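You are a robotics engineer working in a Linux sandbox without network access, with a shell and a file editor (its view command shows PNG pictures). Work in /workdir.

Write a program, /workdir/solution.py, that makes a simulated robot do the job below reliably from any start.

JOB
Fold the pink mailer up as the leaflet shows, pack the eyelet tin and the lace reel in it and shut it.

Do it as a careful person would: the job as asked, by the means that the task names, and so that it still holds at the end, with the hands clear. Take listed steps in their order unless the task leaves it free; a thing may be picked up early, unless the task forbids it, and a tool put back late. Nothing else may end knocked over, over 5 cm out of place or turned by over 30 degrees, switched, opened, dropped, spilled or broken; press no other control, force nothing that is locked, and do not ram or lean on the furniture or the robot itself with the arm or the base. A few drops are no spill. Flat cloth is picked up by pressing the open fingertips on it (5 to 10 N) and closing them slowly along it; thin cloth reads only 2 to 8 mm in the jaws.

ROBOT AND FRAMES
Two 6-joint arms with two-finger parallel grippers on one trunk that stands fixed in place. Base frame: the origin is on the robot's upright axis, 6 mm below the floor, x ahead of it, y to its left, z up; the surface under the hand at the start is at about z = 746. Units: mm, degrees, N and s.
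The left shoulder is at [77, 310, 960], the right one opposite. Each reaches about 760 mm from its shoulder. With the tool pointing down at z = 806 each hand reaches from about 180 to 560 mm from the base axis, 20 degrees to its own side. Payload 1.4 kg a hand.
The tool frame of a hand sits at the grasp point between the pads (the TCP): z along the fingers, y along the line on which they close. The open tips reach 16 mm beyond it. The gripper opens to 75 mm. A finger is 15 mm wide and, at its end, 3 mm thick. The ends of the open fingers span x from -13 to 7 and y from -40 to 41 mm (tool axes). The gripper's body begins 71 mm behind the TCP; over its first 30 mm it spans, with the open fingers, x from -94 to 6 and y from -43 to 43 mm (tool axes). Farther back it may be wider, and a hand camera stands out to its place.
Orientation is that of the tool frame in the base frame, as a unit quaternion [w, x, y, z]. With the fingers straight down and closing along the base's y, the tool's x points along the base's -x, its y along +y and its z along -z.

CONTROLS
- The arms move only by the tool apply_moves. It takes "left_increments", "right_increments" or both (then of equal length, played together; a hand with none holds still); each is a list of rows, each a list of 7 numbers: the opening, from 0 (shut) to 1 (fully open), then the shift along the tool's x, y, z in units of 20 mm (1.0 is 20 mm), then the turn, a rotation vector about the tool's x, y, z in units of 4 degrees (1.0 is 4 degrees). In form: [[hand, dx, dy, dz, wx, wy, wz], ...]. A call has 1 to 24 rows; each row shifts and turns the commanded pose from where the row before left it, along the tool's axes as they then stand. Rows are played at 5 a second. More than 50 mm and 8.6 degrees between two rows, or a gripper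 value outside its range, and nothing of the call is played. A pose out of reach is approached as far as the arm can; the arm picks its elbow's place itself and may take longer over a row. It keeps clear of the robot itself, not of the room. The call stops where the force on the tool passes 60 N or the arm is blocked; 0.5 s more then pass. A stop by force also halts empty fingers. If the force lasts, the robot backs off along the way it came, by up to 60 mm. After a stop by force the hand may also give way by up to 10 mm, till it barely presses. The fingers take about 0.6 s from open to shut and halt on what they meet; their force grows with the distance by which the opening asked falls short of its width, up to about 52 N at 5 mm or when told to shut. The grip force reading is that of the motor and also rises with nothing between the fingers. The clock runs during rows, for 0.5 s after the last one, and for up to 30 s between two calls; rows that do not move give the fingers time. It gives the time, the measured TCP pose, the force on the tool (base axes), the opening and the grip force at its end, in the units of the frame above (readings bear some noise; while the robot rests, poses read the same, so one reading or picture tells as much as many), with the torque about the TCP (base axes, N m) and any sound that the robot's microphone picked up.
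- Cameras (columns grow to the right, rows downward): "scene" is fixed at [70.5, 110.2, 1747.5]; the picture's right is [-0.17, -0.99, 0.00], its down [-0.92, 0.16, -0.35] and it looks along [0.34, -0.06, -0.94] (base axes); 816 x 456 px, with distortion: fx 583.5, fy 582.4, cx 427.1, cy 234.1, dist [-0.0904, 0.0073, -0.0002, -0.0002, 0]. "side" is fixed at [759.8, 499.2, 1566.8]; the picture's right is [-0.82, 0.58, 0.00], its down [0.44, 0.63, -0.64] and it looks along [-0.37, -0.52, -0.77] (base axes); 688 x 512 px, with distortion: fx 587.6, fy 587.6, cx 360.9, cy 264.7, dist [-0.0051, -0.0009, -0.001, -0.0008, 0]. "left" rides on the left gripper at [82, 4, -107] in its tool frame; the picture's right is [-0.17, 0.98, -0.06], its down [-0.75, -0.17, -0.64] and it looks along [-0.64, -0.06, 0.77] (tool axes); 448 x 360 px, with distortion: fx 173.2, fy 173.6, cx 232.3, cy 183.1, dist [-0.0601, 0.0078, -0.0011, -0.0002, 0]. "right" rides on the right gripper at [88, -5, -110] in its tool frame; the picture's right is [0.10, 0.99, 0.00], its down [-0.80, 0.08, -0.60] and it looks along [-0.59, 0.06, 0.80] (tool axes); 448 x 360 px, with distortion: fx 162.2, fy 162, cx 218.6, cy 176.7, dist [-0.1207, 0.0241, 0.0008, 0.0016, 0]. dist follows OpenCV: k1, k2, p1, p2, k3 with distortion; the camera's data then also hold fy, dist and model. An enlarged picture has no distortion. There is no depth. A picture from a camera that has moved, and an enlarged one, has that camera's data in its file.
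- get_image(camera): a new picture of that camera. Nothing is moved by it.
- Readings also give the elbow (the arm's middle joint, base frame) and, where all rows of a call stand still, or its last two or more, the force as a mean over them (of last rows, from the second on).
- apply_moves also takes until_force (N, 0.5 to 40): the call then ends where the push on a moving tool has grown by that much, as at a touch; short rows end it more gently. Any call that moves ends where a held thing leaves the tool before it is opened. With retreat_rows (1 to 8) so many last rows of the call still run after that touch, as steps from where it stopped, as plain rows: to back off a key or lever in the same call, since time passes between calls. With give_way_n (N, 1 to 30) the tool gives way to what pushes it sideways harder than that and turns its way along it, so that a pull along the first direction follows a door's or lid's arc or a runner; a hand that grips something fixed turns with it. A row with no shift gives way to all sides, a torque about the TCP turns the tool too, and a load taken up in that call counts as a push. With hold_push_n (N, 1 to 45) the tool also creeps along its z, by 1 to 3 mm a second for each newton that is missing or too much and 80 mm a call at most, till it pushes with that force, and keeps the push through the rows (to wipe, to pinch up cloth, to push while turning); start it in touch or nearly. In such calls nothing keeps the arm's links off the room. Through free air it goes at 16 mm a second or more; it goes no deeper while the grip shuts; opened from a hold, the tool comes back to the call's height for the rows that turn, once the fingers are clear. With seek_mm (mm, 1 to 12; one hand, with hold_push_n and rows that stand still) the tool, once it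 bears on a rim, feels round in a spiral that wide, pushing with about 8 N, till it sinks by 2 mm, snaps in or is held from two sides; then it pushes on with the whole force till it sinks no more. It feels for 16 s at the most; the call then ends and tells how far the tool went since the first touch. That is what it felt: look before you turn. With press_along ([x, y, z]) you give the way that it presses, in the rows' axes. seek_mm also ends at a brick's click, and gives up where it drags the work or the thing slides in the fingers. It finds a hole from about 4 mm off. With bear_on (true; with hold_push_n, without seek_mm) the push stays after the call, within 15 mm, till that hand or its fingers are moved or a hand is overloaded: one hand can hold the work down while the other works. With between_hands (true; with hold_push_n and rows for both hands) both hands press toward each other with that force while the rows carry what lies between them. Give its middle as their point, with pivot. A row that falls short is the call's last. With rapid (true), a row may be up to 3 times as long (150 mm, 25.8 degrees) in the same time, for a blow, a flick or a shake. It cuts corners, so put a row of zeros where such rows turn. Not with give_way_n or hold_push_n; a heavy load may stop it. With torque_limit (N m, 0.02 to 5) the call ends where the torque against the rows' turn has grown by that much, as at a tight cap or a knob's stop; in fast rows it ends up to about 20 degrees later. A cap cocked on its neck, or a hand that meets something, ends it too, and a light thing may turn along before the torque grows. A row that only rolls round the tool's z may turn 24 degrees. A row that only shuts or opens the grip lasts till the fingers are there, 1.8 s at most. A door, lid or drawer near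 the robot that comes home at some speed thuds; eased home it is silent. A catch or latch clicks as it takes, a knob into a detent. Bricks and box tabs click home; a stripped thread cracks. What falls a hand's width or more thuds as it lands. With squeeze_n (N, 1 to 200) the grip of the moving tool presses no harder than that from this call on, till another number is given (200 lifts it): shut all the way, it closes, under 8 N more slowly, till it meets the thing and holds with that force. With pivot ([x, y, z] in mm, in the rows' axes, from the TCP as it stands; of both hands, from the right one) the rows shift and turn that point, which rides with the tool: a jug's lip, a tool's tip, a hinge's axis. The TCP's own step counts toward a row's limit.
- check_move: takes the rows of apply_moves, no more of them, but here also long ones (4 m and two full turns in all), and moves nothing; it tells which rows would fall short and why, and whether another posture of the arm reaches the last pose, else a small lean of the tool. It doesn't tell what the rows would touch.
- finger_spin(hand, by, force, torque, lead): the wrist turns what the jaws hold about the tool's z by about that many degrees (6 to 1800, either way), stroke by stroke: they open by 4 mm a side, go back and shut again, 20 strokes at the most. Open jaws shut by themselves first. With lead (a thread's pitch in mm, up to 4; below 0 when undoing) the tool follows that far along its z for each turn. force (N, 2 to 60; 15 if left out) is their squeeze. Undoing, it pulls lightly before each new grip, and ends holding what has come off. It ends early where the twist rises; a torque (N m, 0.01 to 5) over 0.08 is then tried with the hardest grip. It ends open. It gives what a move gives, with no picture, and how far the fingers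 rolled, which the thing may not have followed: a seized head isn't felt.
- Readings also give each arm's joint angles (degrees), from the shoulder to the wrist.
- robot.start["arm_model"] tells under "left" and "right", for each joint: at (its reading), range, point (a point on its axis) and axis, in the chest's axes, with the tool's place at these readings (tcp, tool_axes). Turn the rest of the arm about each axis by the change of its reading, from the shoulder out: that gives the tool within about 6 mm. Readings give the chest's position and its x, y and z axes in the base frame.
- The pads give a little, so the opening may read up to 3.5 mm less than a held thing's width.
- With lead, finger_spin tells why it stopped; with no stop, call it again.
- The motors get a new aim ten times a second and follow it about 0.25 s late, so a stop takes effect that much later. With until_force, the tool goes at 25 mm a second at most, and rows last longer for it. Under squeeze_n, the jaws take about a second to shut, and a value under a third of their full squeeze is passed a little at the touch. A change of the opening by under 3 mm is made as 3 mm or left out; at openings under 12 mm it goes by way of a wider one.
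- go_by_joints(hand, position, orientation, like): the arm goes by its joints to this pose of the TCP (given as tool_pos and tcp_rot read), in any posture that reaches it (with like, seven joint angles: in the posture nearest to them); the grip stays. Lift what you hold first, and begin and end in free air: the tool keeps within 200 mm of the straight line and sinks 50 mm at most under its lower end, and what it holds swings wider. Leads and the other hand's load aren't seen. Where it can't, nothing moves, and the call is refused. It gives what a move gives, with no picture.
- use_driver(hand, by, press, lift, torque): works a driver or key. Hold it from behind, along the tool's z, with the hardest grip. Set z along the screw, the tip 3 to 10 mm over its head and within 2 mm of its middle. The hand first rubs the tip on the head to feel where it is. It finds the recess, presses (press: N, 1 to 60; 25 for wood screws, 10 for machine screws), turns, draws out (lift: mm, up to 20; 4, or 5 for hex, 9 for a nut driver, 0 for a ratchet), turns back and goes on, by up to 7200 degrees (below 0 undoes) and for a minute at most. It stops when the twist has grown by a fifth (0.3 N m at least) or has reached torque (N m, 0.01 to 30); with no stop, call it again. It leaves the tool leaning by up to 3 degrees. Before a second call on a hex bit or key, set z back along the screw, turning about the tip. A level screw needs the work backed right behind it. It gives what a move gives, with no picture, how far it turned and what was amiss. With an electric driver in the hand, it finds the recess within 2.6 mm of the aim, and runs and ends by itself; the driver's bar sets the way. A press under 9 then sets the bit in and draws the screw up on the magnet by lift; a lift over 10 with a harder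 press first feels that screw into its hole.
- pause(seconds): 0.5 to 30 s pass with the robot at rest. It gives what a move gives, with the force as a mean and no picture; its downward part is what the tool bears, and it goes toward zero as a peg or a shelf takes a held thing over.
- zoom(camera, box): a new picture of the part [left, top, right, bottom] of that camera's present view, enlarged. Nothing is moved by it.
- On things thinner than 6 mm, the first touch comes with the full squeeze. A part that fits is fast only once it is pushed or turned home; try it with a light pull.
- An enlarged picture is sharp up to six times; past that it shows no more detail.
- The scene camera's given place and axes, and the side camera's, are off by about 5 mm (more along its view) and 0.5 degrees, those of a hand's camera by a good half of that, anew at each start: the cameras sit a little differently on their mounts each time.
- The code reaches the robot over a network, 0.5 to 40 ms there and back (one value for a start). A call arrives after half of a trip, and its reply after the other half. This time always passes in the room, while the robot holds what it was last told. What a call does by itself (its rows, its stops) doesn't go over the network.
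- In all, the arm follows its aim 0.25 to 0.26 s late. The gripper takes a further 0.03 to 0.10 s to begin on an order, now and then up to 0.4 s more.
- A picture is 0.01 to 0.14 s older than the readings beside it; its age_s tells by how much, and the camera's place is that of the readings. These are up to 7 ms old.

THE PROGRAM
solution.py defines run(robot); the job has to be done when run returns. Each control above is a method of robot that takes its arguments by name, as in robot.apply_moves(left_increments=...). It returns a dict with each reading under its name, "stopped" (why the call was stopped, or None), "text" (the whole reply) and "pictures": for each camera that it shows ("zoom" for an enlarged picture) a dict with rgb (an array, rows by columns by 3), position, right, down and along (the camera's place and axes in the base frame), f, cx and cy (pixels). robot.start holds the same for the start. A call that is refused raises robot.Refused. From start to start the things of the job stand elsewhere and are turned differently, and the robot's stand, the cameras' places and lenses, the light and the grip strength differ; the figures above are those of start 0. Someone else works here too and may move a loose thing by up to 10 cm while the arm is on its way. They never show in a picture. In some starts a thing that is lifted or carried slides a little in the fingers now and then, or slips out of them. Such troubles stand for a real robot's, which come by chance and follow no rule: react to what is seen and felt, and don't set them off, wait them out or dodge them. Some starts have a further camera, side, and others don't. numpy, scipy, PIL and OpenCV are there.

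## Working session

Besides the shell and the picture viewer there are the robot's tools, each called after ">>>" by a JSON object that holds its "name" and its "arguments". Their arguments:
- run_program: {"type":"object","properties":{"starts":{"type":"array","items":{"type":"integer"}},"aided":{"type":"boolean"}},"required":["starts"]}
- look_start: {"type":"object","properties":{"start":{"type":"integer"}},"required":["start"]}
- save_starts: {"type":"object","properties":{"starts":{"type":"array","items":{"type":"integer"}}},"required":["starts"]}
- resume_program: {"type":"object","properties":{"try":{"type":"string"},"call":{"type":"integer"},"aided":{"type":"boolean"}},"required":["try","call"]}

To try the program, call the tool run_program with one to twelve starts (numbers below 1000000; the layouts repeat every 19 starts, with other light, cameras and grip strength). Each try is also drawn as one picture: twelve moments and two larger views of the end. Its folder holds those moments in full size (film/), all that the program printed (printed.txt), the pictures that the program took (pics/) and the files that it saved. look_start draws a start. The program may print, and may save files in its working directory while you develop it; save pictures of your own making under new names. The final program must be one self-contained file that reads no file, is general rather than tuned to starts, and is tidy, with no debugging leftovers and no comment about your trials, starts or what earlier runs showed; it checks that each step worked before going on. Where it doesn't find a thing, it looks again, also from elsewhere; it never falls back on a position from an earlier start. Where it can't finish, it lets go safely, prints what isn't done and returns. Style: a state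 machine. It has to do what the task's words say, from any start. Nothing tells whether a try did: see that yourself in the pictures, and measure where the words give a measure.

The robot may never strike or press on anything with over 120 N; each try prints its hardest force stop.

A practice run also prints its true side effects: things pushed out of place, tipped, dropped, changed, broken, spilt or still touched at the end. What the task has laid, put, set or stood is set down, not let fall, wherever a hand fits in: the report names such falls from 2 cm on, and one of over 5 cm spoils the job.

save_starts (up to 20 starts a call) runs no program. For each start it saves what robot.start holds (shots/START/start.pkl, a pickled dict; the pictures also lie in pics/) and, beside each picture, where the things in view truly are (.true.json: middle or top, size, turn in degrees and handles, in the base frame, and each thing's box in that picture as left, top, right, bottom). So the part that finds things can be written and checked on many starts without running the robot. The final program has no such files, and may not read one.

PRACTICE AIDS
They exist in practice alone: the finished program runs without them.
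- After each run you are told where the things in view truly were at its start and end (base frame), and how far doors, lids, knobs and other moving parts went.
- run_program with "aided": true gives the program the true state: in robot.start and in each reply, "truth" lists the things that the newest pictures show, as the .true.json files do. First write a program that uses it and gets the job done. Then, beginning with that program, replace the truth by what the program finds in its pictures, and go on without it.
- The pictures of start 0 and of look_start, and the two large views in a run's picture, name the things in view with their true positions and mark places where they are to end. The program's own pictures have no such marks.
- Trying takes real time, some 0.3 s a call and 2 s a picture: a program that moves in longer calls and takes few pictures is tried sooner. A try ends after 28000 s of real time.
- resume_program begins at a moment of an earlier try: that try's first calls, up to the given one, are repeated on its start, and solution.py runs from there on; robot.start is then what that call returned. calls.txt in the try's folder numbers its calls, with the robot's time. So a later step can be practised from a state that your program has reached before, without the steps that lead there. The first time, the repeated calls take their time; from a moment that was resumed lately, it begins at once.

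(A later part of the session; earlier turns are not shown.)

```bash
cd /workdir && wc -l src/*.py && cat mk.sh && cat t.sh && cat p.sh
```

```text
  129 src/a_kin.py
   64 src/b_card.py
  142 src/c_see.py
  125 src/c_tfit.py
  114 src/c_utable.py
  230 src/d_arm.py
   77 src/e_cal.py
  159 src/g_job.py
  492 src/h_fold.py
  367 src/i_room.py
  148 src/j_lid.py
  161 src/z_run.py
 2208 total
# usage: mk.sh "<cfg dict>" [mark.pkl] [extra.py]
cd /workdir; python3 - "$1" "$2" > /tmp/res.py <<'PY'
import sys
print('\nCFG=dict(%s)'%sys.argv[1]); print('RESUME=',[open(f if 'pkl' in f else 'runs/%s_start%s/mark_%03d.pkl'%(*f.split(':')[:2],int(f.split(':')[2])),'rb').read() for f in sys.argv[2].split()])
PY
cat src/*.py /tmp/res.py dbg/dbg.py $3 > solution.py; [ "$N" = 0 ] || python3 tools/mock2.py 2>&1 | grep -v '\^\^' | tail -${N:-25}; date
# usage: t.sh try from to : trace between two marks
cd /workdir; sed -n "/^MARK $2 /,/^MARK $3 /p" runs/$1/log.txt | cut -c1-220 | sed -E 's/[lr][fb]e=(8[7-9]|9[0-2])\b ?//g; s/([lr]o|front|back)=(89|90|91)\b ?//g; s/[lr]t=(79|8[0-7])\b [lr]i=(9[3-9]|100)\b ?//g; s/ +/ /g; s/\.0\b//g; s/\. / /g'
# usage: p.sh dir cols w pattern first count
cd /workdir; python3 tools/mont.py v/m.png $2 $3 $(ls runs/$1*/pics/*.png | grep -E "$4" | tail -n $5 | head -n ${6:-99})
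```

View /workdir/v/m.png

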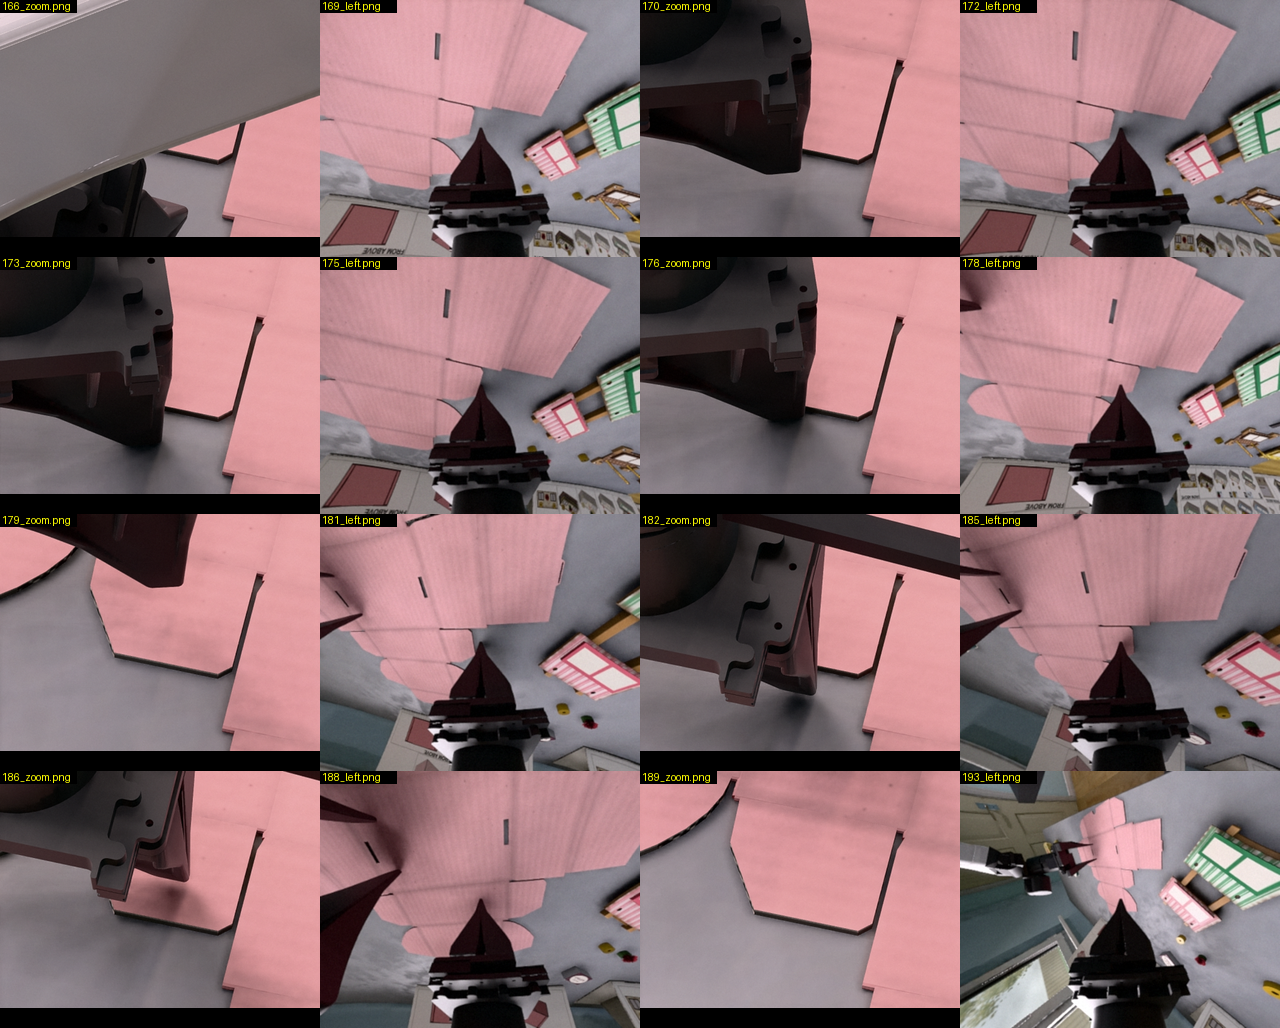

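```bash
cd /workdir && cat src/h_fold.py
```

```text
# ---------------------------------------------------------------- folding the tray

CORNER = vec(6.5, 0, 16)
PINCH = vec(0, 0, 8)
SETTING_TIME = 6


def press_down(arm, x, y, grip, rotation=None):
    """Queues holding the card on the table with both fingertips."""
    arm.to((x, y, 110), along(arm, 38) if rotation is None else rotation, CORNER, grip, pace=40)
    arm.to((x, y, 10))
    arm.to((x, y, CARD / 2), force=-EZ, pace=3)
    arm.to(force=-14 * EZ, rows=3)


def let_up(arm):
    arm.to(rows=3)
    arm.by(10 * EZ, pace=5)
    arm.by(100 * EZ)


def pinch(body, arm, place, squeeze=18):
    """Shuts the fingers on one layer of card."""
    arm.to(place, grip=0, rows=7)
    body.play(squeeze_n=squeeze)
    if not arm.holds(0.8, 4):
        body.pause(1)
    if not arm.holds(0.8, 5):
        raise Trouble(f'the {arm.hand} fingers missed the card')


class Hinge:
    """A flat panel that turns about a crease: a point of the crease, the way the panel runs and its length."""

    def __init__(self, point, way, length):
        self.point, self.way, self.length = vec(*point, 0), vec(*way, 0), length
        self.axis = np.cross(self.way, EZ)

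    def turned(self, angle, out, up=0):
        return turn(angle * self.axis) @ (out * self.way + up * EZ)

    def place(self, angle, out, up=0):
        return self.point + self.turned(angle, out, up)

    def angle_of(self, place):
        return np.degrees(np.arctan2(place[2] + 1, (place - self.point) @ self.way))

    def pad(self, rotation, height=0):
        """The point on the shut fingers that faces the panel's edge, at a height over their tips."""
        x, y, _ = -self.way @ rotation
        return 6.5 if max(x, -rotation[2, 0]) > 0.1 else 0.7, np.sign(y) * (3 + 0.135 * height), 16 - height


def lift_edge(body, arm, hinge, rotation, top, push=5, roll=0.6):
    """Presses a fingertip against a flat panel's cut edge and lifts the panel by friction to an angle."""
    length, way = hinge.length, hinge.way
    arm.to(hinge.place(0, length + 8, 90), rotation, hinge.pad(rotation), 0, pace=40)
    arm.to(hinge.place(0, length + 8, 5))
    body.play()
    arm.to(hinge.place(0, length + 5, -2.5), force=-EZ, pace=2)
    arm.to(hinge.place(0, length + 4, -2.5), force=-6 * EZ)
    body.play()
    for out, inward, down in ((3, 0, 2.5), (-1, 2, 2.5), (-2, push + 2, 3), (-2, push + 2, 5), (-2, push, 3)):
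        arm.to(hinge.place(0, length + out, -3), force=-inward * way - down * EZ, pace=2)
    body.play()
    reached = aim = 0
    lift = push / 4
    for _ in range(8):
        for aim in np.linspace(aim, min(reached + 18, top + 3), 4)[1:]:
            arm.to(hinge.place(aim, length - 2, -1.5), turn(roll * min(aim, 55) * hinge.axis) @ rotation,
                   force=hinge.turned(aim, -push, lift), pace=9, swing=5)
        body.play()
        reached = hinge.angle_of(arm.place())
        lift += 0.1 * (aim - reached)
        if reached > top - 3:
            break
    for out in (0, 3, 12):
        arm.to(hinge.place(min(reached, top + 5), length + out))
    arm.by(hinge.turned(top, 8), rotation=rotation)


def push_over(body, arm, hinge, rotation, rest, leans, push, end=174):
    """Lays a panel that stands a little open over flat, and holds it there till its crease has set."""
    def leaning(angle):
        return turn(-np.interp(angle, (90, 150), leans) * hinge.axis) @ rotation

    length, way = hinge.length, hinge.way
    height = min(length * sin(rest) - 2, 12)
    edge = hinge.place(rest, length, -1.5)
    arm.to(edge + 12 * way + 10 * EZ, leaning(0), hinge.pad(rotation, height), 0)
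    arm.to(edge + 10 * way)
    body.play()
    arm.to(edge + 3 * way, pace=3)
    arm.to(edge, force=-2 * way, pace=3)
    arm.to(force=-push * way)
    body.play()
    for angle in np.arange(rest + 5, 91, 7):
        inward = np.interp(angle, (50, 80), (push, 0))
        arm.to(hinge.place(angle, length - 1, -1.5), force=hinge.turned(angle, -inward, 1.5), pace=12)
    for angle in (*range(100, end - 1, 9), end, end):
        arm.to(hinge.place(angle, length - height, -1.5), leaning(angle), hinge.pad(rotation),
               force=hinge.turned(angle, 0, angle / 30), pace=12)
    body.play()
    body.pause(SETTING_TIME)
    for angle in np.linspace(end - 14, 0.43 * end, 7):
        arm.to(hinge.place(angle, length - height, -1.5), leaning(angle), pace=15)
    arm.by(60 * EZ)


def fold_back_ear(job, arm, hold=(0, 50), heading=0, back=0):
    """The other hand, turned by a heading, holds the blank down at a place on its own side."""
    holder, s = job.other(arm), arm.sign
    hinge = Hinge((75, 75 * s), (0, s), 45)
    press_down(holder, hold[0], -hold[1] * s, 45, turn(heading * EZ) @ along(holder, 38))
    job.body.play()
    lift_edge(job.body, arm, hinge, turn(20 * s * EZ) @ across(arm), 42, 5, 0.5)
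    push_over(job.body, arm, hinge, across(arm, back), 15, (12, 0), 4)
    job.stand_back(arm)
    job.body.play()
    let_up(holder)
    job.angles[arm.hand + ' back ear'] = 102


def on_back_ear(arm, angle):
    return vec(49, 75 * arm.sign, 0) + turn(-angle * EY) @ vec(39, 0, 29)


def take_back_ear(job, arm, back):
    beside = on_back_ear(arm, job.angles['back']) - 4 * arm.sign * EY
    arm.to(beside + turn(-back * EY) @ vec(-15, 0, 70), across(arm, back), PINCH, 30, pace=40)
    arm.to(beside + turn(-back * EY) @ vec(0, 0, 30))
    arm.to(beside, pace=10)
    job.body.play()
    pinch(job.body, arm, on_back_ear(arm, job.angles['back']))


def swing_back_wall(job, arm, back, end):
    """Pinches the standing back ear and turns the back wall up by it. The hand keeps its hold."""
    start = job.angles['back']
    take_back_ear(job, arm, back)
    for angle in np.linspace(start, end, int((end - start) / 5) + 2):
        arm.to(on_back_ear(arm, angle), across(arm, back + angle - start), force=turn(-angle * EY) @ vec(-0.6, 0, 0.8))
    job.body.play()
    job.angles['back'] = end


def leave_pinch(arm, grip=24):
    """Queues opening the fingers, drawing them up along the card and going out to the hand's own side."""
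    jaws = arm.goal[:3, 1] @ arm.work[:3, :3]
    arm.to(grip=grip, rows=3)
    arm.by(55 * unit(EZ - jaws[2] * jaws))
    arm.by((0, 30 * arm.sign, 15))


def bend_back_wall(job, arm):
    """One stroke that leaves the back wall standing more steeply."""
    start = job.angles['back']
    back = max(start - 38, -8)
    swing_back_wall(job, arm, back, start + 50 - back)
    job.body.pause(SETTING_TIME)
    leave_pinch(arm)
    job.stand_back(arm)
    job.body.play()
    job.angles['back'] *= 0.48


def raise_back_wall(job):
    press_down(job.left, -25, 35, 36)
    job.body.play()
    bend_back_wall(job, job.right)
    let_up(job.left)


def tip_on_lid(job, arm):
    """Presses the back wall flat, so that the base rocks up off the table."""
    hinge, start = Hinge((49, 15 * arm.sign), (1, 0), 61), job.angles['back']
    arm.to(hinge.place(start, 50, 12) + 60 * EZ, along(arm, 38), CORNER + 16 * arm.sign * EY, 29, pace=40)
    arm.to(hinge.place(start, 50, 12))
    for angle in np.linspace(start, 0, 9):
        arm.to(hinge.place(angle, 50, CARD / 2), pace=6)
    arm.to(force=-10 * EZ, rows=2)


def raise_front_wall(job):
    """Takes the front wall in the air, and keeps it up while the base comes down again."""
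    body, arm, holder = job.body, job.right, job.left

    def hold(base, wall, out=42):
        return vec(49 - 98 * cos(base) - out * cos(wall), 36 * arm.sign, 98 * sin(base) + out * sin(wall))

    tip_on_lid(job, holder)
    start, steep = job.angles['back'], 60
    job.angles.update(base=start)
    body.play()
    rotation = along(arm, 35, 90 - steep)
    arm.to(hold(start, start) + 55 * vec(-cos(steep), 0, sin(steep)), rotation, PINCH, 60, pace=40)
    arm.to(hold(start, start), pace=15)
    body.play(squeeze_n=200)
    for angle in np.linspace(start, steep, 5):
        arm.to(hold(angle, angle), grip=np.interp(angle, (start, steep), (60, 20)))
    pinch(body, arm, None, 22)
    let_up(holder)
    job.stand_back(holder)
    body.play()
    for share in np.linspace(0, 1, 12):
        wall = steep + share * (95 - steep)
        arm.to(hold(steep * (1 - share), wall), along(arm, 35, 90 - wall), force=-3 * share * EZ)
    job.angles.update(base=0, back=start)
    body.play()
    arm.to(hold(0, 78), along(arm, 35, 12))
    leave_pinch(arm, 50)
    job.angles['front'] = 55


def hold_base(job, arm):
    press_down(arm, 28, 5 * arm.sign, 26, along(arm, 38, -11))
    arm.to(force=(-2, 0, -15))
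    job.body.play()
    job.angles['base'] = 0


def set_base_down(job):
    """Rocks a mailer that has tipped on its lid back. If it tips again, its back wall is bent up further."""
    holder = min(job.left, job.right, key=lambda arm: job.angles[arm.hand + ' outer'] > 20)
    hold_base(job, holder)
    if job.failures:
        bend_back_wall(job, job.other(holder))
    let_up(holder)


def fold_front_wall(job):
    arm, holder = job.right, job.left
    hold_base(job, holder)
    arm.to((-100, -30, 100), along(arm, 35), CORNER, 0, pace=40)
    push_over(job.body, arm, Hinge((-49, -30), (-1, 0), 61.5), along(arm, 35), job.angles['front'], (0, 30), 1.5, 153)
    job.stand_back(arm)
    job.body.play()
    let_up(holder)
    job.angles['front'] = 100


def hold_front_wall(job, arm):
    """Holds the mailer down by its front wall, and that upright."""
    hinge = Hinge((-49, 48 * arm.sign), (-1, 0), 61.5)
    above = hinge.place(job.angles['front'], 110)
    arm.to(above, along(arm, 36), TIP, 46, pace=40)
    arm.to(hinge.place(job.angles['front'], 45) - 8 * arm.sign * EY - 4 * EZ, pace=15)
    job.body.play()
    arm.to(hinge.place(91, 41) - 8 * arm.sign * EY, along(arm, 36, -1))
    pinch(job.body, arm, None)
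    arm.to(force=-8 * EZ, rows=2)
    job.body.play()
    job.angles['front'] = 91


def brace(holder, arm):
    """Queues for the holding hand the force that meets the other hand's push; half of it if it only presses on the card."""
    push = (0.5 if holder.grip else 1) * arm.force @ holder.work[:3, :3]
    holder.to(force=(-push[0], -push[1], holder.force[2]), rows=len(arm.queue) - len(holder.queue))


def lead(job, arm, moves, axes, force):
    """Pushes held card along a path. The aim stays just ahead of the finger, and the force follows its lag."""
    holder, last, aim, reached = job.other(arm), len(moves) - 1, 0, 0
    places = np.array([move['place'] for move in moves])
    for _ in range(last):
        for aim in range(aim + 1, min(reached + 3, last) + 1) or [aim]:
            arm.to(**moves[aim], force=axes[aim] @ force)
        brace(holder, arm)
        job.body.play()
        lag = arm.lag() - holder.lag() * (1, 1, 0)
        reached = np.linalg.norm(places - (places[aim] - lag), axis=1).argmin()
        force = force + 0.07 * lag @ axes[aim]
        if aim == last and reached >= last - 1:
            return
        if np.linalg.norm(force) > 11:
            break
    raise Trouble(f'the card does not give way to the {arm.hand} finger')


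def sweep_flat(job, arm, crease, way, side, radius, rotation, gap=0):
    """Sweeps a flap of an upright panel round with one finger, and pinches it flat on the panel till it has set."""
    body, holder, grip = job.body, job.other(arm), min(74, radius + 24)
    finger = (0, np.sign(rotation[:, 1] @ side) * (grip / 2 + 1.5), 16)

    def ahead(angle):
        return cos(angle) * side - sin(angle) * way

    def behind(angle):
        clear = 1.5 + 3 * abs(cos(angle)) + 9 * abs(sin(angle))
        return crease + radius * ahead(angle - 90) - clear * ahead(angle)

    arm.to(behind(-22) + 75 * EZ, rotation, finger, grip, pace=40)
    arm.to(behind(-22), pace=15)
    body.play(squeeze_n=200)
    arm.to(behind(0), pace=6)
    angles = range(0, 161, 8)
    lead(job, arm, [dict(place=behind(angle)) for angle in angles],
         [np.column_stack([ahead(angle - 100), ahead(angle - 10)]) for angle in angles], vec(0, 2))
    flat = crease - (radius + 4) * way
    for width in range(int(grip) - 10, 14, -10):
        arm.to(flat + (min((behind(160) - crease) @ side, width - 3) - width / 2) * side, point=TIP, grip=width,
               force=-side)
    arm.to(flat + max(gap / 2 - 2, 1.5) * side, grip=gap, rows=6)
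    brace(holder, arm)
    body.play(squeeze_n=22)
    body.pause(SETTING_TIME)
    arm.to(flat + 6 * way + 5 * side, grip=24, rows=2)
    arm.to(crease - 12 * way + 4 * side, grip=44, rows=3)
    arm.to(crease + 30 * way, pace=12)
    arm.by(75 * EZ)


def fold_front_ear(job, arm):
    holder, s = job.other(arm), arm.sign
    hold_front_wall(job, holder)
    sweep_flat(job, arm, vec(-49, 75 * s, 18), s * EY, EX, 33, along(arm, 35))
    job.stand_back(arm)
    job.body.play()
    leave_pinch(holder)
    job.angles[arm.hand + ' front ear'] = 102


def inner_wall(arm, outer, top, inner):
    return panel_poses({arm.hand + ' outer': outer, arm.hand + ' top': top, arm.hand + ' inner': inner})[arm.hand + ' inner']


def follow(job, arm, holder):
    """Shifts the working hand's frame by as much as the holding hand has given way."""
    arm.work = job.mailer @ frame(origin=-holder.lag() * (1, 1, 0))


def lift_side_wall(job, arm):
    """Tilts the mailer to get a finger under its side wall, stands that up and creases its top."""
    body, holder, s = job.body, job.other(arm), arm.sign
    spot, finger = vec(-28, 161 * s, -CARD / 2), vec(6.5, -2 * s, 16)
    hold_front_wall(job, holder)
    held = inverse(job.mailer) @ holder.goal
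    tilted = about(vec(0, -205 * s, 0), 10 * s * EX) @ held
    holder.to(apply(tilted, holder.point), tilted[:3, :3], swing=2)
    under = vec(spot[0], 178 * s, 32)
    arm.to(under + (0, 50 * s, 70), across(arm, 20, 45), finger, 0, pace=40)
    arm.to(under + (0, 45 * s, 8))
    body.play()
    arm.to(under, pace=10)
    body.play()
    holder.to(apply(held, holder.point), held[:3, :3], rows=8)
    holder.to(force=-8 * EZ, rows=2)
    arm.to(apply(inner_wall(arm, 55, 0, 0), spot), rows=8, force=(0, -0.7 * s, 0.5))
    for outer in (67, 79, 90):
        arm.to(apply(inner_wall(arm, outer, 0, 0), spot), across(arm, 20, 45 - (outer - 55) / 2), force=-1.5 * s * EY)
    brace(holder, arm)
    body.play()
    for top in range(10, 101, 15):
        follow(job, arm, holder)
        pose = inner_wall(arm, 90, top, 10)
        arm.to(apply(pose, spot), force=4 * pose[:3, 2] - s * EY, rows=2)
        brace(holder, arm)
        if top % 30 == 10:
            body.play()
    body.pause(SETTING_TIME)
    for angle in (80, 65, 50, 40):
        arm.to(apply(inner_wall(arm, angle, angle, 0), spot), pace=15)
        brace(holder, arm)
    arm.by((0, 25 * s, 40))
    job.stand_back(arm)
    body.play()
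    leave_pinch(holder)
    job.angles.update({arm.hand + ' outer': 50, arm.hand + ' top': 50, arm.hand + ' inner': 5})


def stand_outer_wall(job, arm, spot, back):
    """Queues standing the outer wall up: by the inner wall, or with the outer finger if that is bent far over."""
    s, finger = arm.sign, (6.5, -38 * arm.sign, 16)
    outer, top, inner = (job.angles[f'{arm.hand} {name}'] for name in ('outer', 'top', 'inner'))
    if top + inner < 75:
        first = apply(inner_wall(arm, outer - 10, top, inner), spot)
        arm.to(first + 60 * EZ, across(arm, back, 20), finger, 74, pace=40)
        arm.to(first)
        for angle in np.linspace(outer, 90, 6):
            arm.to(apply(inner_wall(arm, angle, top + (angle - outer) / 3, inner), spot), force=(0, -s * angle / 60, -0.5))
    else:
        arm.to((spot[0], 125 * s, 150), across(arm, back, 34), finger, 74, pace=40)
        arm.to((spot[0], 125 * s, 82))
        arm.to((spot[0], 20 * s, 82), force=-2.5 * s * EY, pace=10)


def roll_side_wall(job, arm):
    """Rolls the inner wall over the ears with one finger, and pinches the two walls together."""
    body, s, back = job.body, arm.sign, 25
    spot = vec(-12, 192 * s, -CARD / 2)

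    def roll(top, inner, lean, inward):
        pose = inner_wall(arm, 90, top, inner)
        tip = apply(pose, spot)
        grip = (82 - s * tip[1]) / cos(lean)
        arm.to(tip, across(arm, back, lean), (6.5, -s * grip / 2, 16), grip, (0, -inward * s, 2 * pose[2, 2]), 8, rows=2)

    stand_outer_wall(job, arm, spot, back)
    roll(75, 18, 20, 1.5)
    body.play(squeeze_n=16)
    for step in ((80, 22, 19, 1.5), (85, 28, 17, 1), (88, 40, 14, 1), (86, 55, 10, 0), (84, 70, 6, 0), (78, 84, 0, 0)):
        roll(*step)
    body.play()
    low = 9 + np.clip(arm.lag()[2], -4, 2)
    for squeeze in (26, 36, 46):
        arm.to((spot[0], 70 * s, low), across(arm, back, -2), CORNER, 27, force=-EZ, rows=3)
        arm.to((spot[0], 72 * s, low), grip=0, rows=2)
        arm.to((spot[0], 74 * s, low + 5), across(arm, back, 5), force=EZ, rows=6)
        body.play(squeeze_n=squeeze)
        if arm.holds(6, 10.5):
            return
    raise Trouble(f'the {arm.hand} walls do not close')


def heard_click(job, arm):
    if 'click' in job.body.news:
        job.clicked.add(arm.hand)
    return arm.hand in job.clicked


def draw_tab_in(job, arm):
    """Slides the fingers down the pinched walls, ever more loosely, till the inner wall's tab clicks into its slot."""
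    for squeeze, force in ((8, 16), (5, 20), (3, 20)):
        arm.to(rotation=across(arm, 25), rows=2)
        arm.to(force=-force * EZ, rows=6)
        job.body.play(squeeze_n=squeeze)
        if heard_click(job, arm):
            break
    arm.to(arm.place(), rows=2)


def hold_back_wall(job, holder):
    swing_back_wall(job, holder, job.angles['back'] - 38, 89)
    job.glance('back', holder)


def lock_side_wall(job, arm):
    """The other hand holds the back wall upright or, where a locked side wall already does that, the front wall."""
    holder, s = job.other(arm), arm.sign
    (hold_back_wall if job.angles[holder.hand + ' outer'] < 80 else hold_front_wall)(job, holder)
    job.clicked.discard(arm.hand)
    job.body.news = ''
    roll_side_wall(job, arm)
    draw_tab_in(job, arm)
    for grip, height in ((36, 12), (50, 25), (74, 50), (74, 85)):
        arm.to((-12, 85 * s, height), across(arm, 25, height / 5), (6.5, s * grip / 2, 16), grip, pace=10, rows=2)
    arm.by((0, 60 * s, 40))
    job.stand_back(arm)
    job.body.play()
    leave_pinch(holder)
    job.angles.update({arm.hand + ' outer': 90, arm.hand + ' top': 87, arm.hand + ' inner': 93})


def press_on_side_wall(job, arm, force):
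    """Sets both fingertips on the top of a side wall and presses."""
    s, aim = arm.sign, 74
    for _ in range(5):
        arm.to((-9, aim * s, 70), rows=2)
        arm.to((-9, aim * s, 61), force=-EZ, pace=3)
        job.body.play()
        miss = arm.place()[1] * s - 75
        if abs(miss) < 1.6:
            break
        aim -= 0.7 * miss
    arm.to(force=(0, -s, -force), rows=int(force / 3))
    job.body.play()
    if arm.place()[2] < 42:
        arm.to(arm.place() + (0, 15 * s, 10), rows=2)
        job.body.play()
        raise Trouble(f'the {arm.hand} fingers slipped off the side wall')


def press_tab_home(job, arm):
    """Seats a side wall's tab in its slot by pressing on the wall's top."""
    holder, beside = job.other(arm), ((-15, 155 * arm.sign, 95), along(arm, 20, 15))
    if held := job.angles[holder.hand + ' outer'] < 20:
        hold_back_wall(job, holder)
    job.body.news = ''
    arm.to(*beside, TIP, 24, pace=40)
    arm.to((-9, 80 * arm.sign, 80), along(arm, 3))
    press_on_side_wall(job, arm, 32 if job.failures else 24)
    heard_click(job, arm)
    arm.to(rows=3)
    arm.by(15 * EZ, pace=8)
    arm.to(*beside)
    job.stand_back(arm)
    job.body.play()
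    if held:
        leave_pinch(holder)
```

```bash
cd /workdir && cat src/d_arm.py src/g_job.py
```

```text
# ---------------------------------------------------------------- moving the arms

TIP = vec(0, 0, 16)
NO_FORCE = vec(0, 0, 0)
STIFFNESS = vec(80, 80, 80, 10, 10, 10)
FRICTION = vec(0.23, 0.23, 0.23, 0.42, 0.45, 0.38)
DROOP = vec(0, 0.015, 0.015, 0, 0, 0)
LINK_MASSES = (1.4, 0.9, 0.46, 0.4, 0.7)
CHEST_ROOM = 22


class Trouble(Exception):
    """A step can't go on as planned."""


def reading(reply, hand):
    w, x, y, z = reply[hand + '_tcp_rot']
    return frame(Rotation.from_quat([x, y, z, w]).as_matrix(), reply[hand + '_tool_pos'])


def blend(first, last, share, point=TIP):
    """A pose between two others, with the given point of the tool on a straight line."""
    rotation = first[:3, :3] @ turn(share * turn_of(first[:3, :3].T @ last[:3, :3]))
    return frame(rotation, (1 - share) * apply(first, point) + share * apply(last, point) - rotation @ point)


def rows_between(first, last, millimetres, degrees):
    step = inverse(first) @ last
    return int(np.ceil(max(np.linalg.norm(step[:3, 3]) / millimetres, np.linalg.norm(turn_of(step[:3, :3])) / degrees)))


def joint_torques(places, axes, point, force):
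    return (np.cross(point - places, force) * axes).sum(1) / 1000


def weight_torques(hand, q):
    pose, places, axes = chain(hand, q)
    middles = [*(places[1:4] + places[2:5]) / 2, places[4], apply(pose, (-44, 0, -90))]
    return sum(joint_torques(places, axes, middle, -9.81 * mass * EZ) * (np.arange(6) <= link)
               for link, (middle, mass) in enumerate(zip(middles, LINK_MASSES), 1))


def error_causes(hand, q, lag=np.zeros(6)):
    """What parts the true joint angles from their readings: offset, sag, play under weight, play when driven."""
    weight = weight_torques(hand, q)
    return np.array([np.ones(6), weight, np.tanh(weight / 0.05), np.tanh(lag / 0.1)])


class Arm:
    """One arm, its calibration and the moves that are queued for it."""

    def __init__(self, hand, start):
        self.hand, self.sign = hand, SIGN[hand]
        self.errors, self.stand = np.zeros((4, 6)), np.eye(4)
        self.read = self.commanded = self.aim = self.goal = reading(start, hand)
        self.mount = inverse(self.read) @ camera_pose(start['pictures'][hand])
        self.width = self.grip = min(start[hand + '_gripper_width'], 75)
        self.q, self.lead = joints_for(hand, self.read)[0], np.zeros(6)
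        self.work, self.point, self.force = np.eye(4), TIP, NO_FORCE
        self.queue = []

    def joints(self):
        """The joint readings and the causes of their errors."""
        q = joints_for(self.hand, self.read)[0]
        return q, error_causes(self.hand, q, joints_for(self.hand, self.commanded)[0] - q)

    def pose(self):
        q, causes = self.joints()
        return self.stand @ chain(self.hand, q + (self.errors * causes).sum(0))[0]

    def place(self):
        """Where the tool's working point is, in the frame of the work."""
        return apply(inverse(self.work) @ self.pose(), self.point)

    def lag(self):
        return apply(inverse(self.work) @ self.goal, self.point) - self.place()

    def joints_at(self, pose):
        """Joint angles for a pose, and how far they and their readings stay inside their limits."""
        q, room = joints_for(self.hand, inverse(self.stand) @ pose)
        return q, min(room, *(q - self.errors[0] - JOINT_LOW), *(JOINT_HIGH - q + self.errors[0]))

    def holds(self, least, most):
        return least < self.width < most

    def balls(self, q):
        middles, radii = arm_balls(self.hand, q)
        return apply(self.stand, middles), radii

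    def joints_near(self, pose):
        """Joint angles for a pose; at the end of its reach the hand leans a little toward the shoulder."""
        tip = apply(pose, self.point)
        axis = unit(np.cross(tip - (60, 300 * self.sign, 0), EZ))
        for lean in np.arange(0, 12, 0.5):
            q, room = self.joints_at(about(tip, lean * axis) @ pose)
            if room > 0:
                return q
        raise Trouble(f'the {self.hand} arm does not reach')

    def to(self, place=None, rotation=None, point=None, grip=None, force=NO_FORCE, pace=25, swing=7, rows=1):
        """Queues a straight move of the working point in the frame of the work, pushing with a force at its end."""
        self.point = self.point if point is None else vec(*point)
        self.grip = self.grip if grip is None else grip
        now = inverse(self.work) @ self.goal
        place = apply(now, self.point) if place is None else vec(*place)
        rotation = now[:3, :3] if rotation is None else rotation
        first, last = self.goal, self.work @ frame(rotation, place - rotation @ self.point)
        before, after = self.force, self.work[:3, :3] @ vec(*force)
        count = max(rows, rows_between(first, last, pace, swing))
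        for share in np.arange(1, count + 1) / count:
            self.add(blend(first, last, share, self.point), before + share * (after - before), pace >= 40 and share < 1)

    def by(self, shift, **how):
        self.to(apply(inverse(self.work) @ self.goal, self.point) + shift, **how)

    def read_joints(self, q):
        """What the joints read where they truly have these angles, and the torques of the arm's weight."""
        causes = error_causes(self.hand, q)
        return q - (self.errors * causes).sum(0), causes[1]

    def yielding(self, q, point, force):
        """How far the soft joints give way when a point of the tool pushes with a force."""
        pose, places, axes = chain(self.hand, q)
        return np.degrees(joint_torques(places, axes, apply(pose, point), force) / STIFFNESS)

    def add(self, goal, force, on_the_way):
        """Queues the command under which the arm comes to a pose and pushes there. A mere way may bend round the chest."""
        q, weight = self.read_joints(self.joints_near(goal))
        friction = FRICTION + 0.055 * abs(weight)
        self.lead = np.clip(self.lead + 8 * (q - self.q), -friction, friction)
        for share in (1, 0.8, 0.6, 0.3, 0):
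            aim = q + self.lead + self.yielding(q, self.point, force * (share, share, 1)) - DROOP * weight
            if chest_gap(arm_balls(self.hand, aim)) > CHEST_ROOM:
                self.goal, self.force, self.q = goal, force, q
                self.queue.append((chain(self.hand, aim)[0], self.grip, q))
                return
        if not on_the_way:
            raise Trouble(f'the {self.hand} hand would come too near the chest')
        self.add(frame(origin=(4, 0, 4)) @ goal, force, True)

    def row(self, aim, grip):
        step = inverse(self.commanded) @ aim
        self.commanded = aim
        return [float(np.clip(grip / 75, 0, 1)), *step[:3, 3] / 20, *turn_of(step[:3, :3]) / 4]


class Body:
    """Both arms and the calls that move them."""

    def __init__(self, robot):
        self.robot = robot
        self.arms = {hand: Arm(hand, robot.start) for hand in HANDS}
        self.left, self.right = self.arms.values()
        self.news = ''

    def take(self, reply):
        self.news += reply['text']
        for hand, arm in self.arms.items():
            arm.read, arm.width = reading(reply, hand), reply[hand + '_gripper_width']

    def pause(self, seconds):
        self.take(self.robot.pause(seconds=seconds))

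    def check_apart(self):
        paths = [[arm.balls(2 * q - arm.read_joints(q)[0]) for *_, q in arm.queue or [(arm.q,)]] for arm in self.arms.values()]
        for row in range(max(map(len, paths))):
            if arm_gap(*(path[min(row, len(path) - 1)] for path in paths)) < -4:
                raise Trouble('the arms would meet')

    def play(self, loaded=False, **options):
        """Plays the queued moves of both arms together, and goes on where card only slipped in the fingers."""
        self.check_apart()
        while self.left.queue or self.right.queue:
            moving = [arm for arm in self.arms.values() if arm.queue]
            rows, steps = {arm.hand: [] for arm in moving}, []
            for step in range(max(len(arm.queue) for arm in moving)):
                targets = [(arm, arm.commanded, *arm.queue[min(step, len(arm.queue) - 1)][:2]) for arm in moving]
                count = max(1, *(rows_between(first, last, 45, 8.4) for _, first, last, _ in targets))
                if len(steps) + count > 24:
                    break
                steps += [step] * count
                for arm, first, last, grip in targets:
                    rows[arm.hand] += [arm.row(blend(first, last, (k + 1) / count), grip) for k in range(count)]
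            reply = self.robot.apply_moves(**{hand + '_increments': rows[hand] for hand in rows}, **options)
            self.take(reply)
            stop = re.search(r'row (\d+)', reply['stopped'] or '')
            played = steps[min(int(stop[1]), len(steps)) - 1 if stop else -1] + 1
            for arm in moving:
                arm.aim, arm.queue = arm.queue[:played][-1][0], arm.queue[played:]
            if reply['stopped']:
                options = {}
                for arm in self.arms.values():
                    arm.commanded, arm.queue = arm.read, arm.queue or [(arm.aim, arm.grip, arm.q)]
                if loaded or 'left the tool' not in reply['stopped']:
                    raise Trouble(reply['stopped'])
            elif 'out of reach' in reply['text']:
                self.find_commanded()
                raise Trouble('an arm fell short of its aim')

    def find_commanded(self):
        """Makes the poses where the hands are the commanded ones."""
        for hand, arm in self.arms.items():
            x, y, z, w = Rotation.from_matrix(arm.read[:3, :3]).as_quat()
            arm.commanded = arm.read
            with contextlib.suppress(self.robot.Refused):
                self.take(self.robot.go_by_joints(hand=hand, position=arm.read[:3, 3].tolist(), orientation=[w, x, y, z]))

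    def forget_moves(self):
        for arm in self.arms.values():
            arm.queue, arm.goal, arm.force, arm.q = [], arm.pose(), NO_FORCE, arm.joints()[0]


def sin(degrees):
    return np.sin(np.radians(degrees))


def cos(degrees):
    return np.cos(np.radians(degrees))


def across(arm, back=0, out=0):
    """The jaws close along y, the camera is toward the robot; the hand leans back and out to its own side."""
    return turn(-arm.sign * out * EX) @ turn(-back * EY) @ DOWN


def along(arm, out=0, back=0):
    """The jaws close along x, the camera is on the outside; the hand leans out to its own side and back."""
    return turn(-back * EY) @ turn(-arm.sign * out * EX) @ turn(-arm.sign * 90 * EZ) @ DOWN


# ---------------------------------------------------------------- what the job knows

BLANK_BOX = np.array([(x, y, 0) for x in (-135, 285) for y in (-230, 230)], float)
BLANK_DOTS = np.argwhere(BLANK_PANELS[::24, ::24]) * 24
DOT_PANELS = np.r_[CUT_PANELS[::3], BLANK_PANELS[tuple(BLANK_DOTS.T)] - 1]
DOT_POINTS = np.vstack([CUT_POINTS[::3], BLANK_PLAN.xy[tuple(BLANK_DOTS.T)] @ np.eye(2, 3)])
GOOD_MATCH, FAIR_MATCH = 0.65, 0.5


class Job:
    """The robot, and what it knows of the mailer, the table and the things to pack."""

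    def __init__(self, robot):
        self.robot, self.body = robot, Body(robot)
        self.left, self.right = self.body.left, self.body.right
        self.scene_fix = np.eye(4)
        self.overview = self.mailer = self.table = self.calibrated_at = None
        self.angles = dict.fromkeys(PANELS, 0.0)
        self.things = dict.fromkeys(MARKINGS)
        self.packed, self.moved_aside, self.clicked = {}, set(), set()
        self.tries, self.failures = Counter(), 0

    def other(self, arm):
        return self.body.arms[OTHER[arm.hand]]

    def set_mailer(self, pose):
        self.mailer = self.left.work = self.right.work = pose

    def card(self):
        """Points all over the mailer as it stands."""
        return on_panels(placed_panels(self.mailer, self.angles)[DOT_PANELS], DOT_POINTS)

    def loose_things(self):
        return {name: thing for name, thing in self.things.items() if thing and name not in self.packed}

    def scene(self, points=None):
        """A new view of the scene camera, enlarged round the points if some are given."""
        if points is None:
            picture = self.robot.get_image(camera='scene')['pictures']['scene']
        else:
            picture = self.robot.zoom(camera='scene', box=self.overview.box_round(points))['pictures']['zoom']
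        return View(picture, self.scene_fix @ camera_pose(picture))

    def hand_view(self, arm):
        return View(self.robot.get_image(camera=arm.hand)['pictures'][arm.hand], arm.pose() @ arm.mount)

    def stand_back(self, *arms):
        """Queues the way to where a hand is clear of the mailer and its camera watches it."""
        x, y, z = self.mailer[:3, 3]
        for arm in arms:
            arm.work = frame(origin=(np.clip(x, 300, 400), np.clip(y, -80, 80), z))
            arm.to((30, 230 * arm.sign, 130), across(arm, 0, 50), TIP, pace=40, swing=8)
            arm.work = self.mailer

    def see_mailer(self, moved, *arms):
        """The mailer's pose and crease angles by new views from above and from these hands, and the view from above."""
        above = self.scene(apply(self.mailer, np.vstack([BLANK_BOX, (50, 0, 230)])))
        evidence = [Evidence(view, self.mailer[:3, 3], view is above) for view in (above, *map(self.hand_view, arms))]
        return *fit_mailer(evidence, self.mailer, self.angles, moved), above

    def glance(self, crease, holder):
        """Looks where the mailer has got to while a hand holds it by this panel."""
        pose, angles, _ = self.see_mailer([crease], self.other(holder))
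        if np.linalg.norm(pose[:3, 3] - self.mailer[:3, 3]) < 20:
            self.set_mailer(pose)
            self.angles[crease] = angles[crease]

    def look(self, moved=()):
        """Takes the hands clear and looks at the mailer and the things. A thing that is hidden keeps its place."""
        self.stand_back(self.left, self.right)
        self.body.play()
        pose, self.angles, above = self.see_mailer(moved, self.left, self.right)
        self.set_mailer(pose)
        for name, thing in self.loose_things().items():
            if not self.spot(name, above, thing.place, 170) and self.in_sight(above, thing.place):
                self.things[name] = None

    def in_sight(self, view, place):
        """Tells whether a view shows a thing at this place, with no hand and no lid before it."""
        lid = self.card()[self.card()[:, 2] > self.table.height + 70]
        balls = [(lid, np.full(len(lid), -20))] + [arm.balls(arm.joints()[0]) for arm in (self.left, self.right)]
        ray = unit(view.pose[:3, 3] - place)
        return (view.holds(view.pixels(place + oval(45, 45)[0])).all()
                and all((np.linalg.norm(np.cross(middles - place, ray), axis=1) > radii + 40).all() for middles, radii in balls))

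    def spot(self, name, view, *near):
        """Looks for a thing in a view, and notes where it is. Tells whether it was found."""
        thing = find_thing(view, self.table, name, *near)
        expected = near and np.linalg.norm(thing.place - near[0]) < 15
        if thing.match < (FAIR_MATCH if expected else GOOD_MATCH) or near and not self.in_sight(view, thing.place):
            return False
        self.things[name] = thing
        x, y, _ = apply(inverse(self.mailer), thing.place)
        if abs(x) < 35 and abs(y) < 55 and min(self.angles[hand + ' outer'] for hand in HANDS) > 80:
            self.packed[name] = y
        return True


def sight_blank(job, rough):
    """The flat blank's pose as the scene camera sees it."""
    view = job.scene(apply(rough, BLANK_BOX))
    told, view.pose = view.pose, inverse(rough) @ view.pose
    if not sight_flat_blank(view, (16, 8, 5, 3, 2)):
        raise Trouble('the flat mailer is not where it was seen')
    return told @ inverse(view.pose)


def calibrate(job, rough):
    """Calibrates the scene camera and both arms on the flat blank."""
    park(job.body, job.left, job.right)
    seen = sight_blank(job, rough)
    blank = frame(turn(turn_of(seen[:3, :3]) * EZ), (*seen[:2, 3], (rough if job.table else seen)[2, 3]))
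    fix = blank @ inverse(seen)
    job.scene_fix, job.overview.pose = fix @ job.scene_fix, fix @ job.overview.pose
    for arm in (job.left, job.right):
        model = calibrate_arm(job.body, arm, blank)
        if abs(apply(sight_blank(job, blank), BLANK_BOX) - apply(blank, BLANK_BOX))[:, :2].max() > 3:
            raise Trouble('the flat mailer was moved')
        arm.errors, arm.stand, arm.mount = model
        job.body.forget_moves()
    job.calibrated_at = blank[:3, 3]
    return blank


def survey(job):
    """Finds the flat blank, calibrates on it, and maps the table."""
    park(job.body, job.left, job.right)
    job.overview = job.scene()
    rough, score = find_flat_blank(job.overview, vec(400, 0), TABLE_HEIGHT)
    if score < 12:
        raise Trouble('the flat mailer is not in sight')
    blank = calibrate(job, rough)
    job.overview = job.scene()
    job.table = Table(job.overview, blank)
    job.set_mailer(blank)
    for name in job.things:
        if job.spot(name, job.overview):
            job.table.free(job.things[name].place)


def seek_things(job):
    """Looks for missing things with the arms out of the way, then enlarged, then from the hands."""
    def views():
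        park(job.body, job.left, job.right)
        yield job.scene()
        for x, y in itertools.product((330, 580), (0, 280, -280)):
            if job.overview.holds(job.overview.pixels((x, y, job.table.height))):
                yield job.scene(vec(x, y, job.table.height) + 180 * vec((1, 1, 0), (1, -1, 0), (-1, 1, 0), (-1, -1, 0)))
        for arm in (job.left, job.right):
            for x, y in ((300, 400), (430, 380), (430, 230)):
                arm.to((x, y * arm.sign, job.table.height + 130), DOWN, TIP, 74, pace=40)
                job.body.play()
                yield job.hand_view(arm)

    for view in views():
        if all([job.things[name] or job.spot(name, view) for name in job.things]):
            return
```

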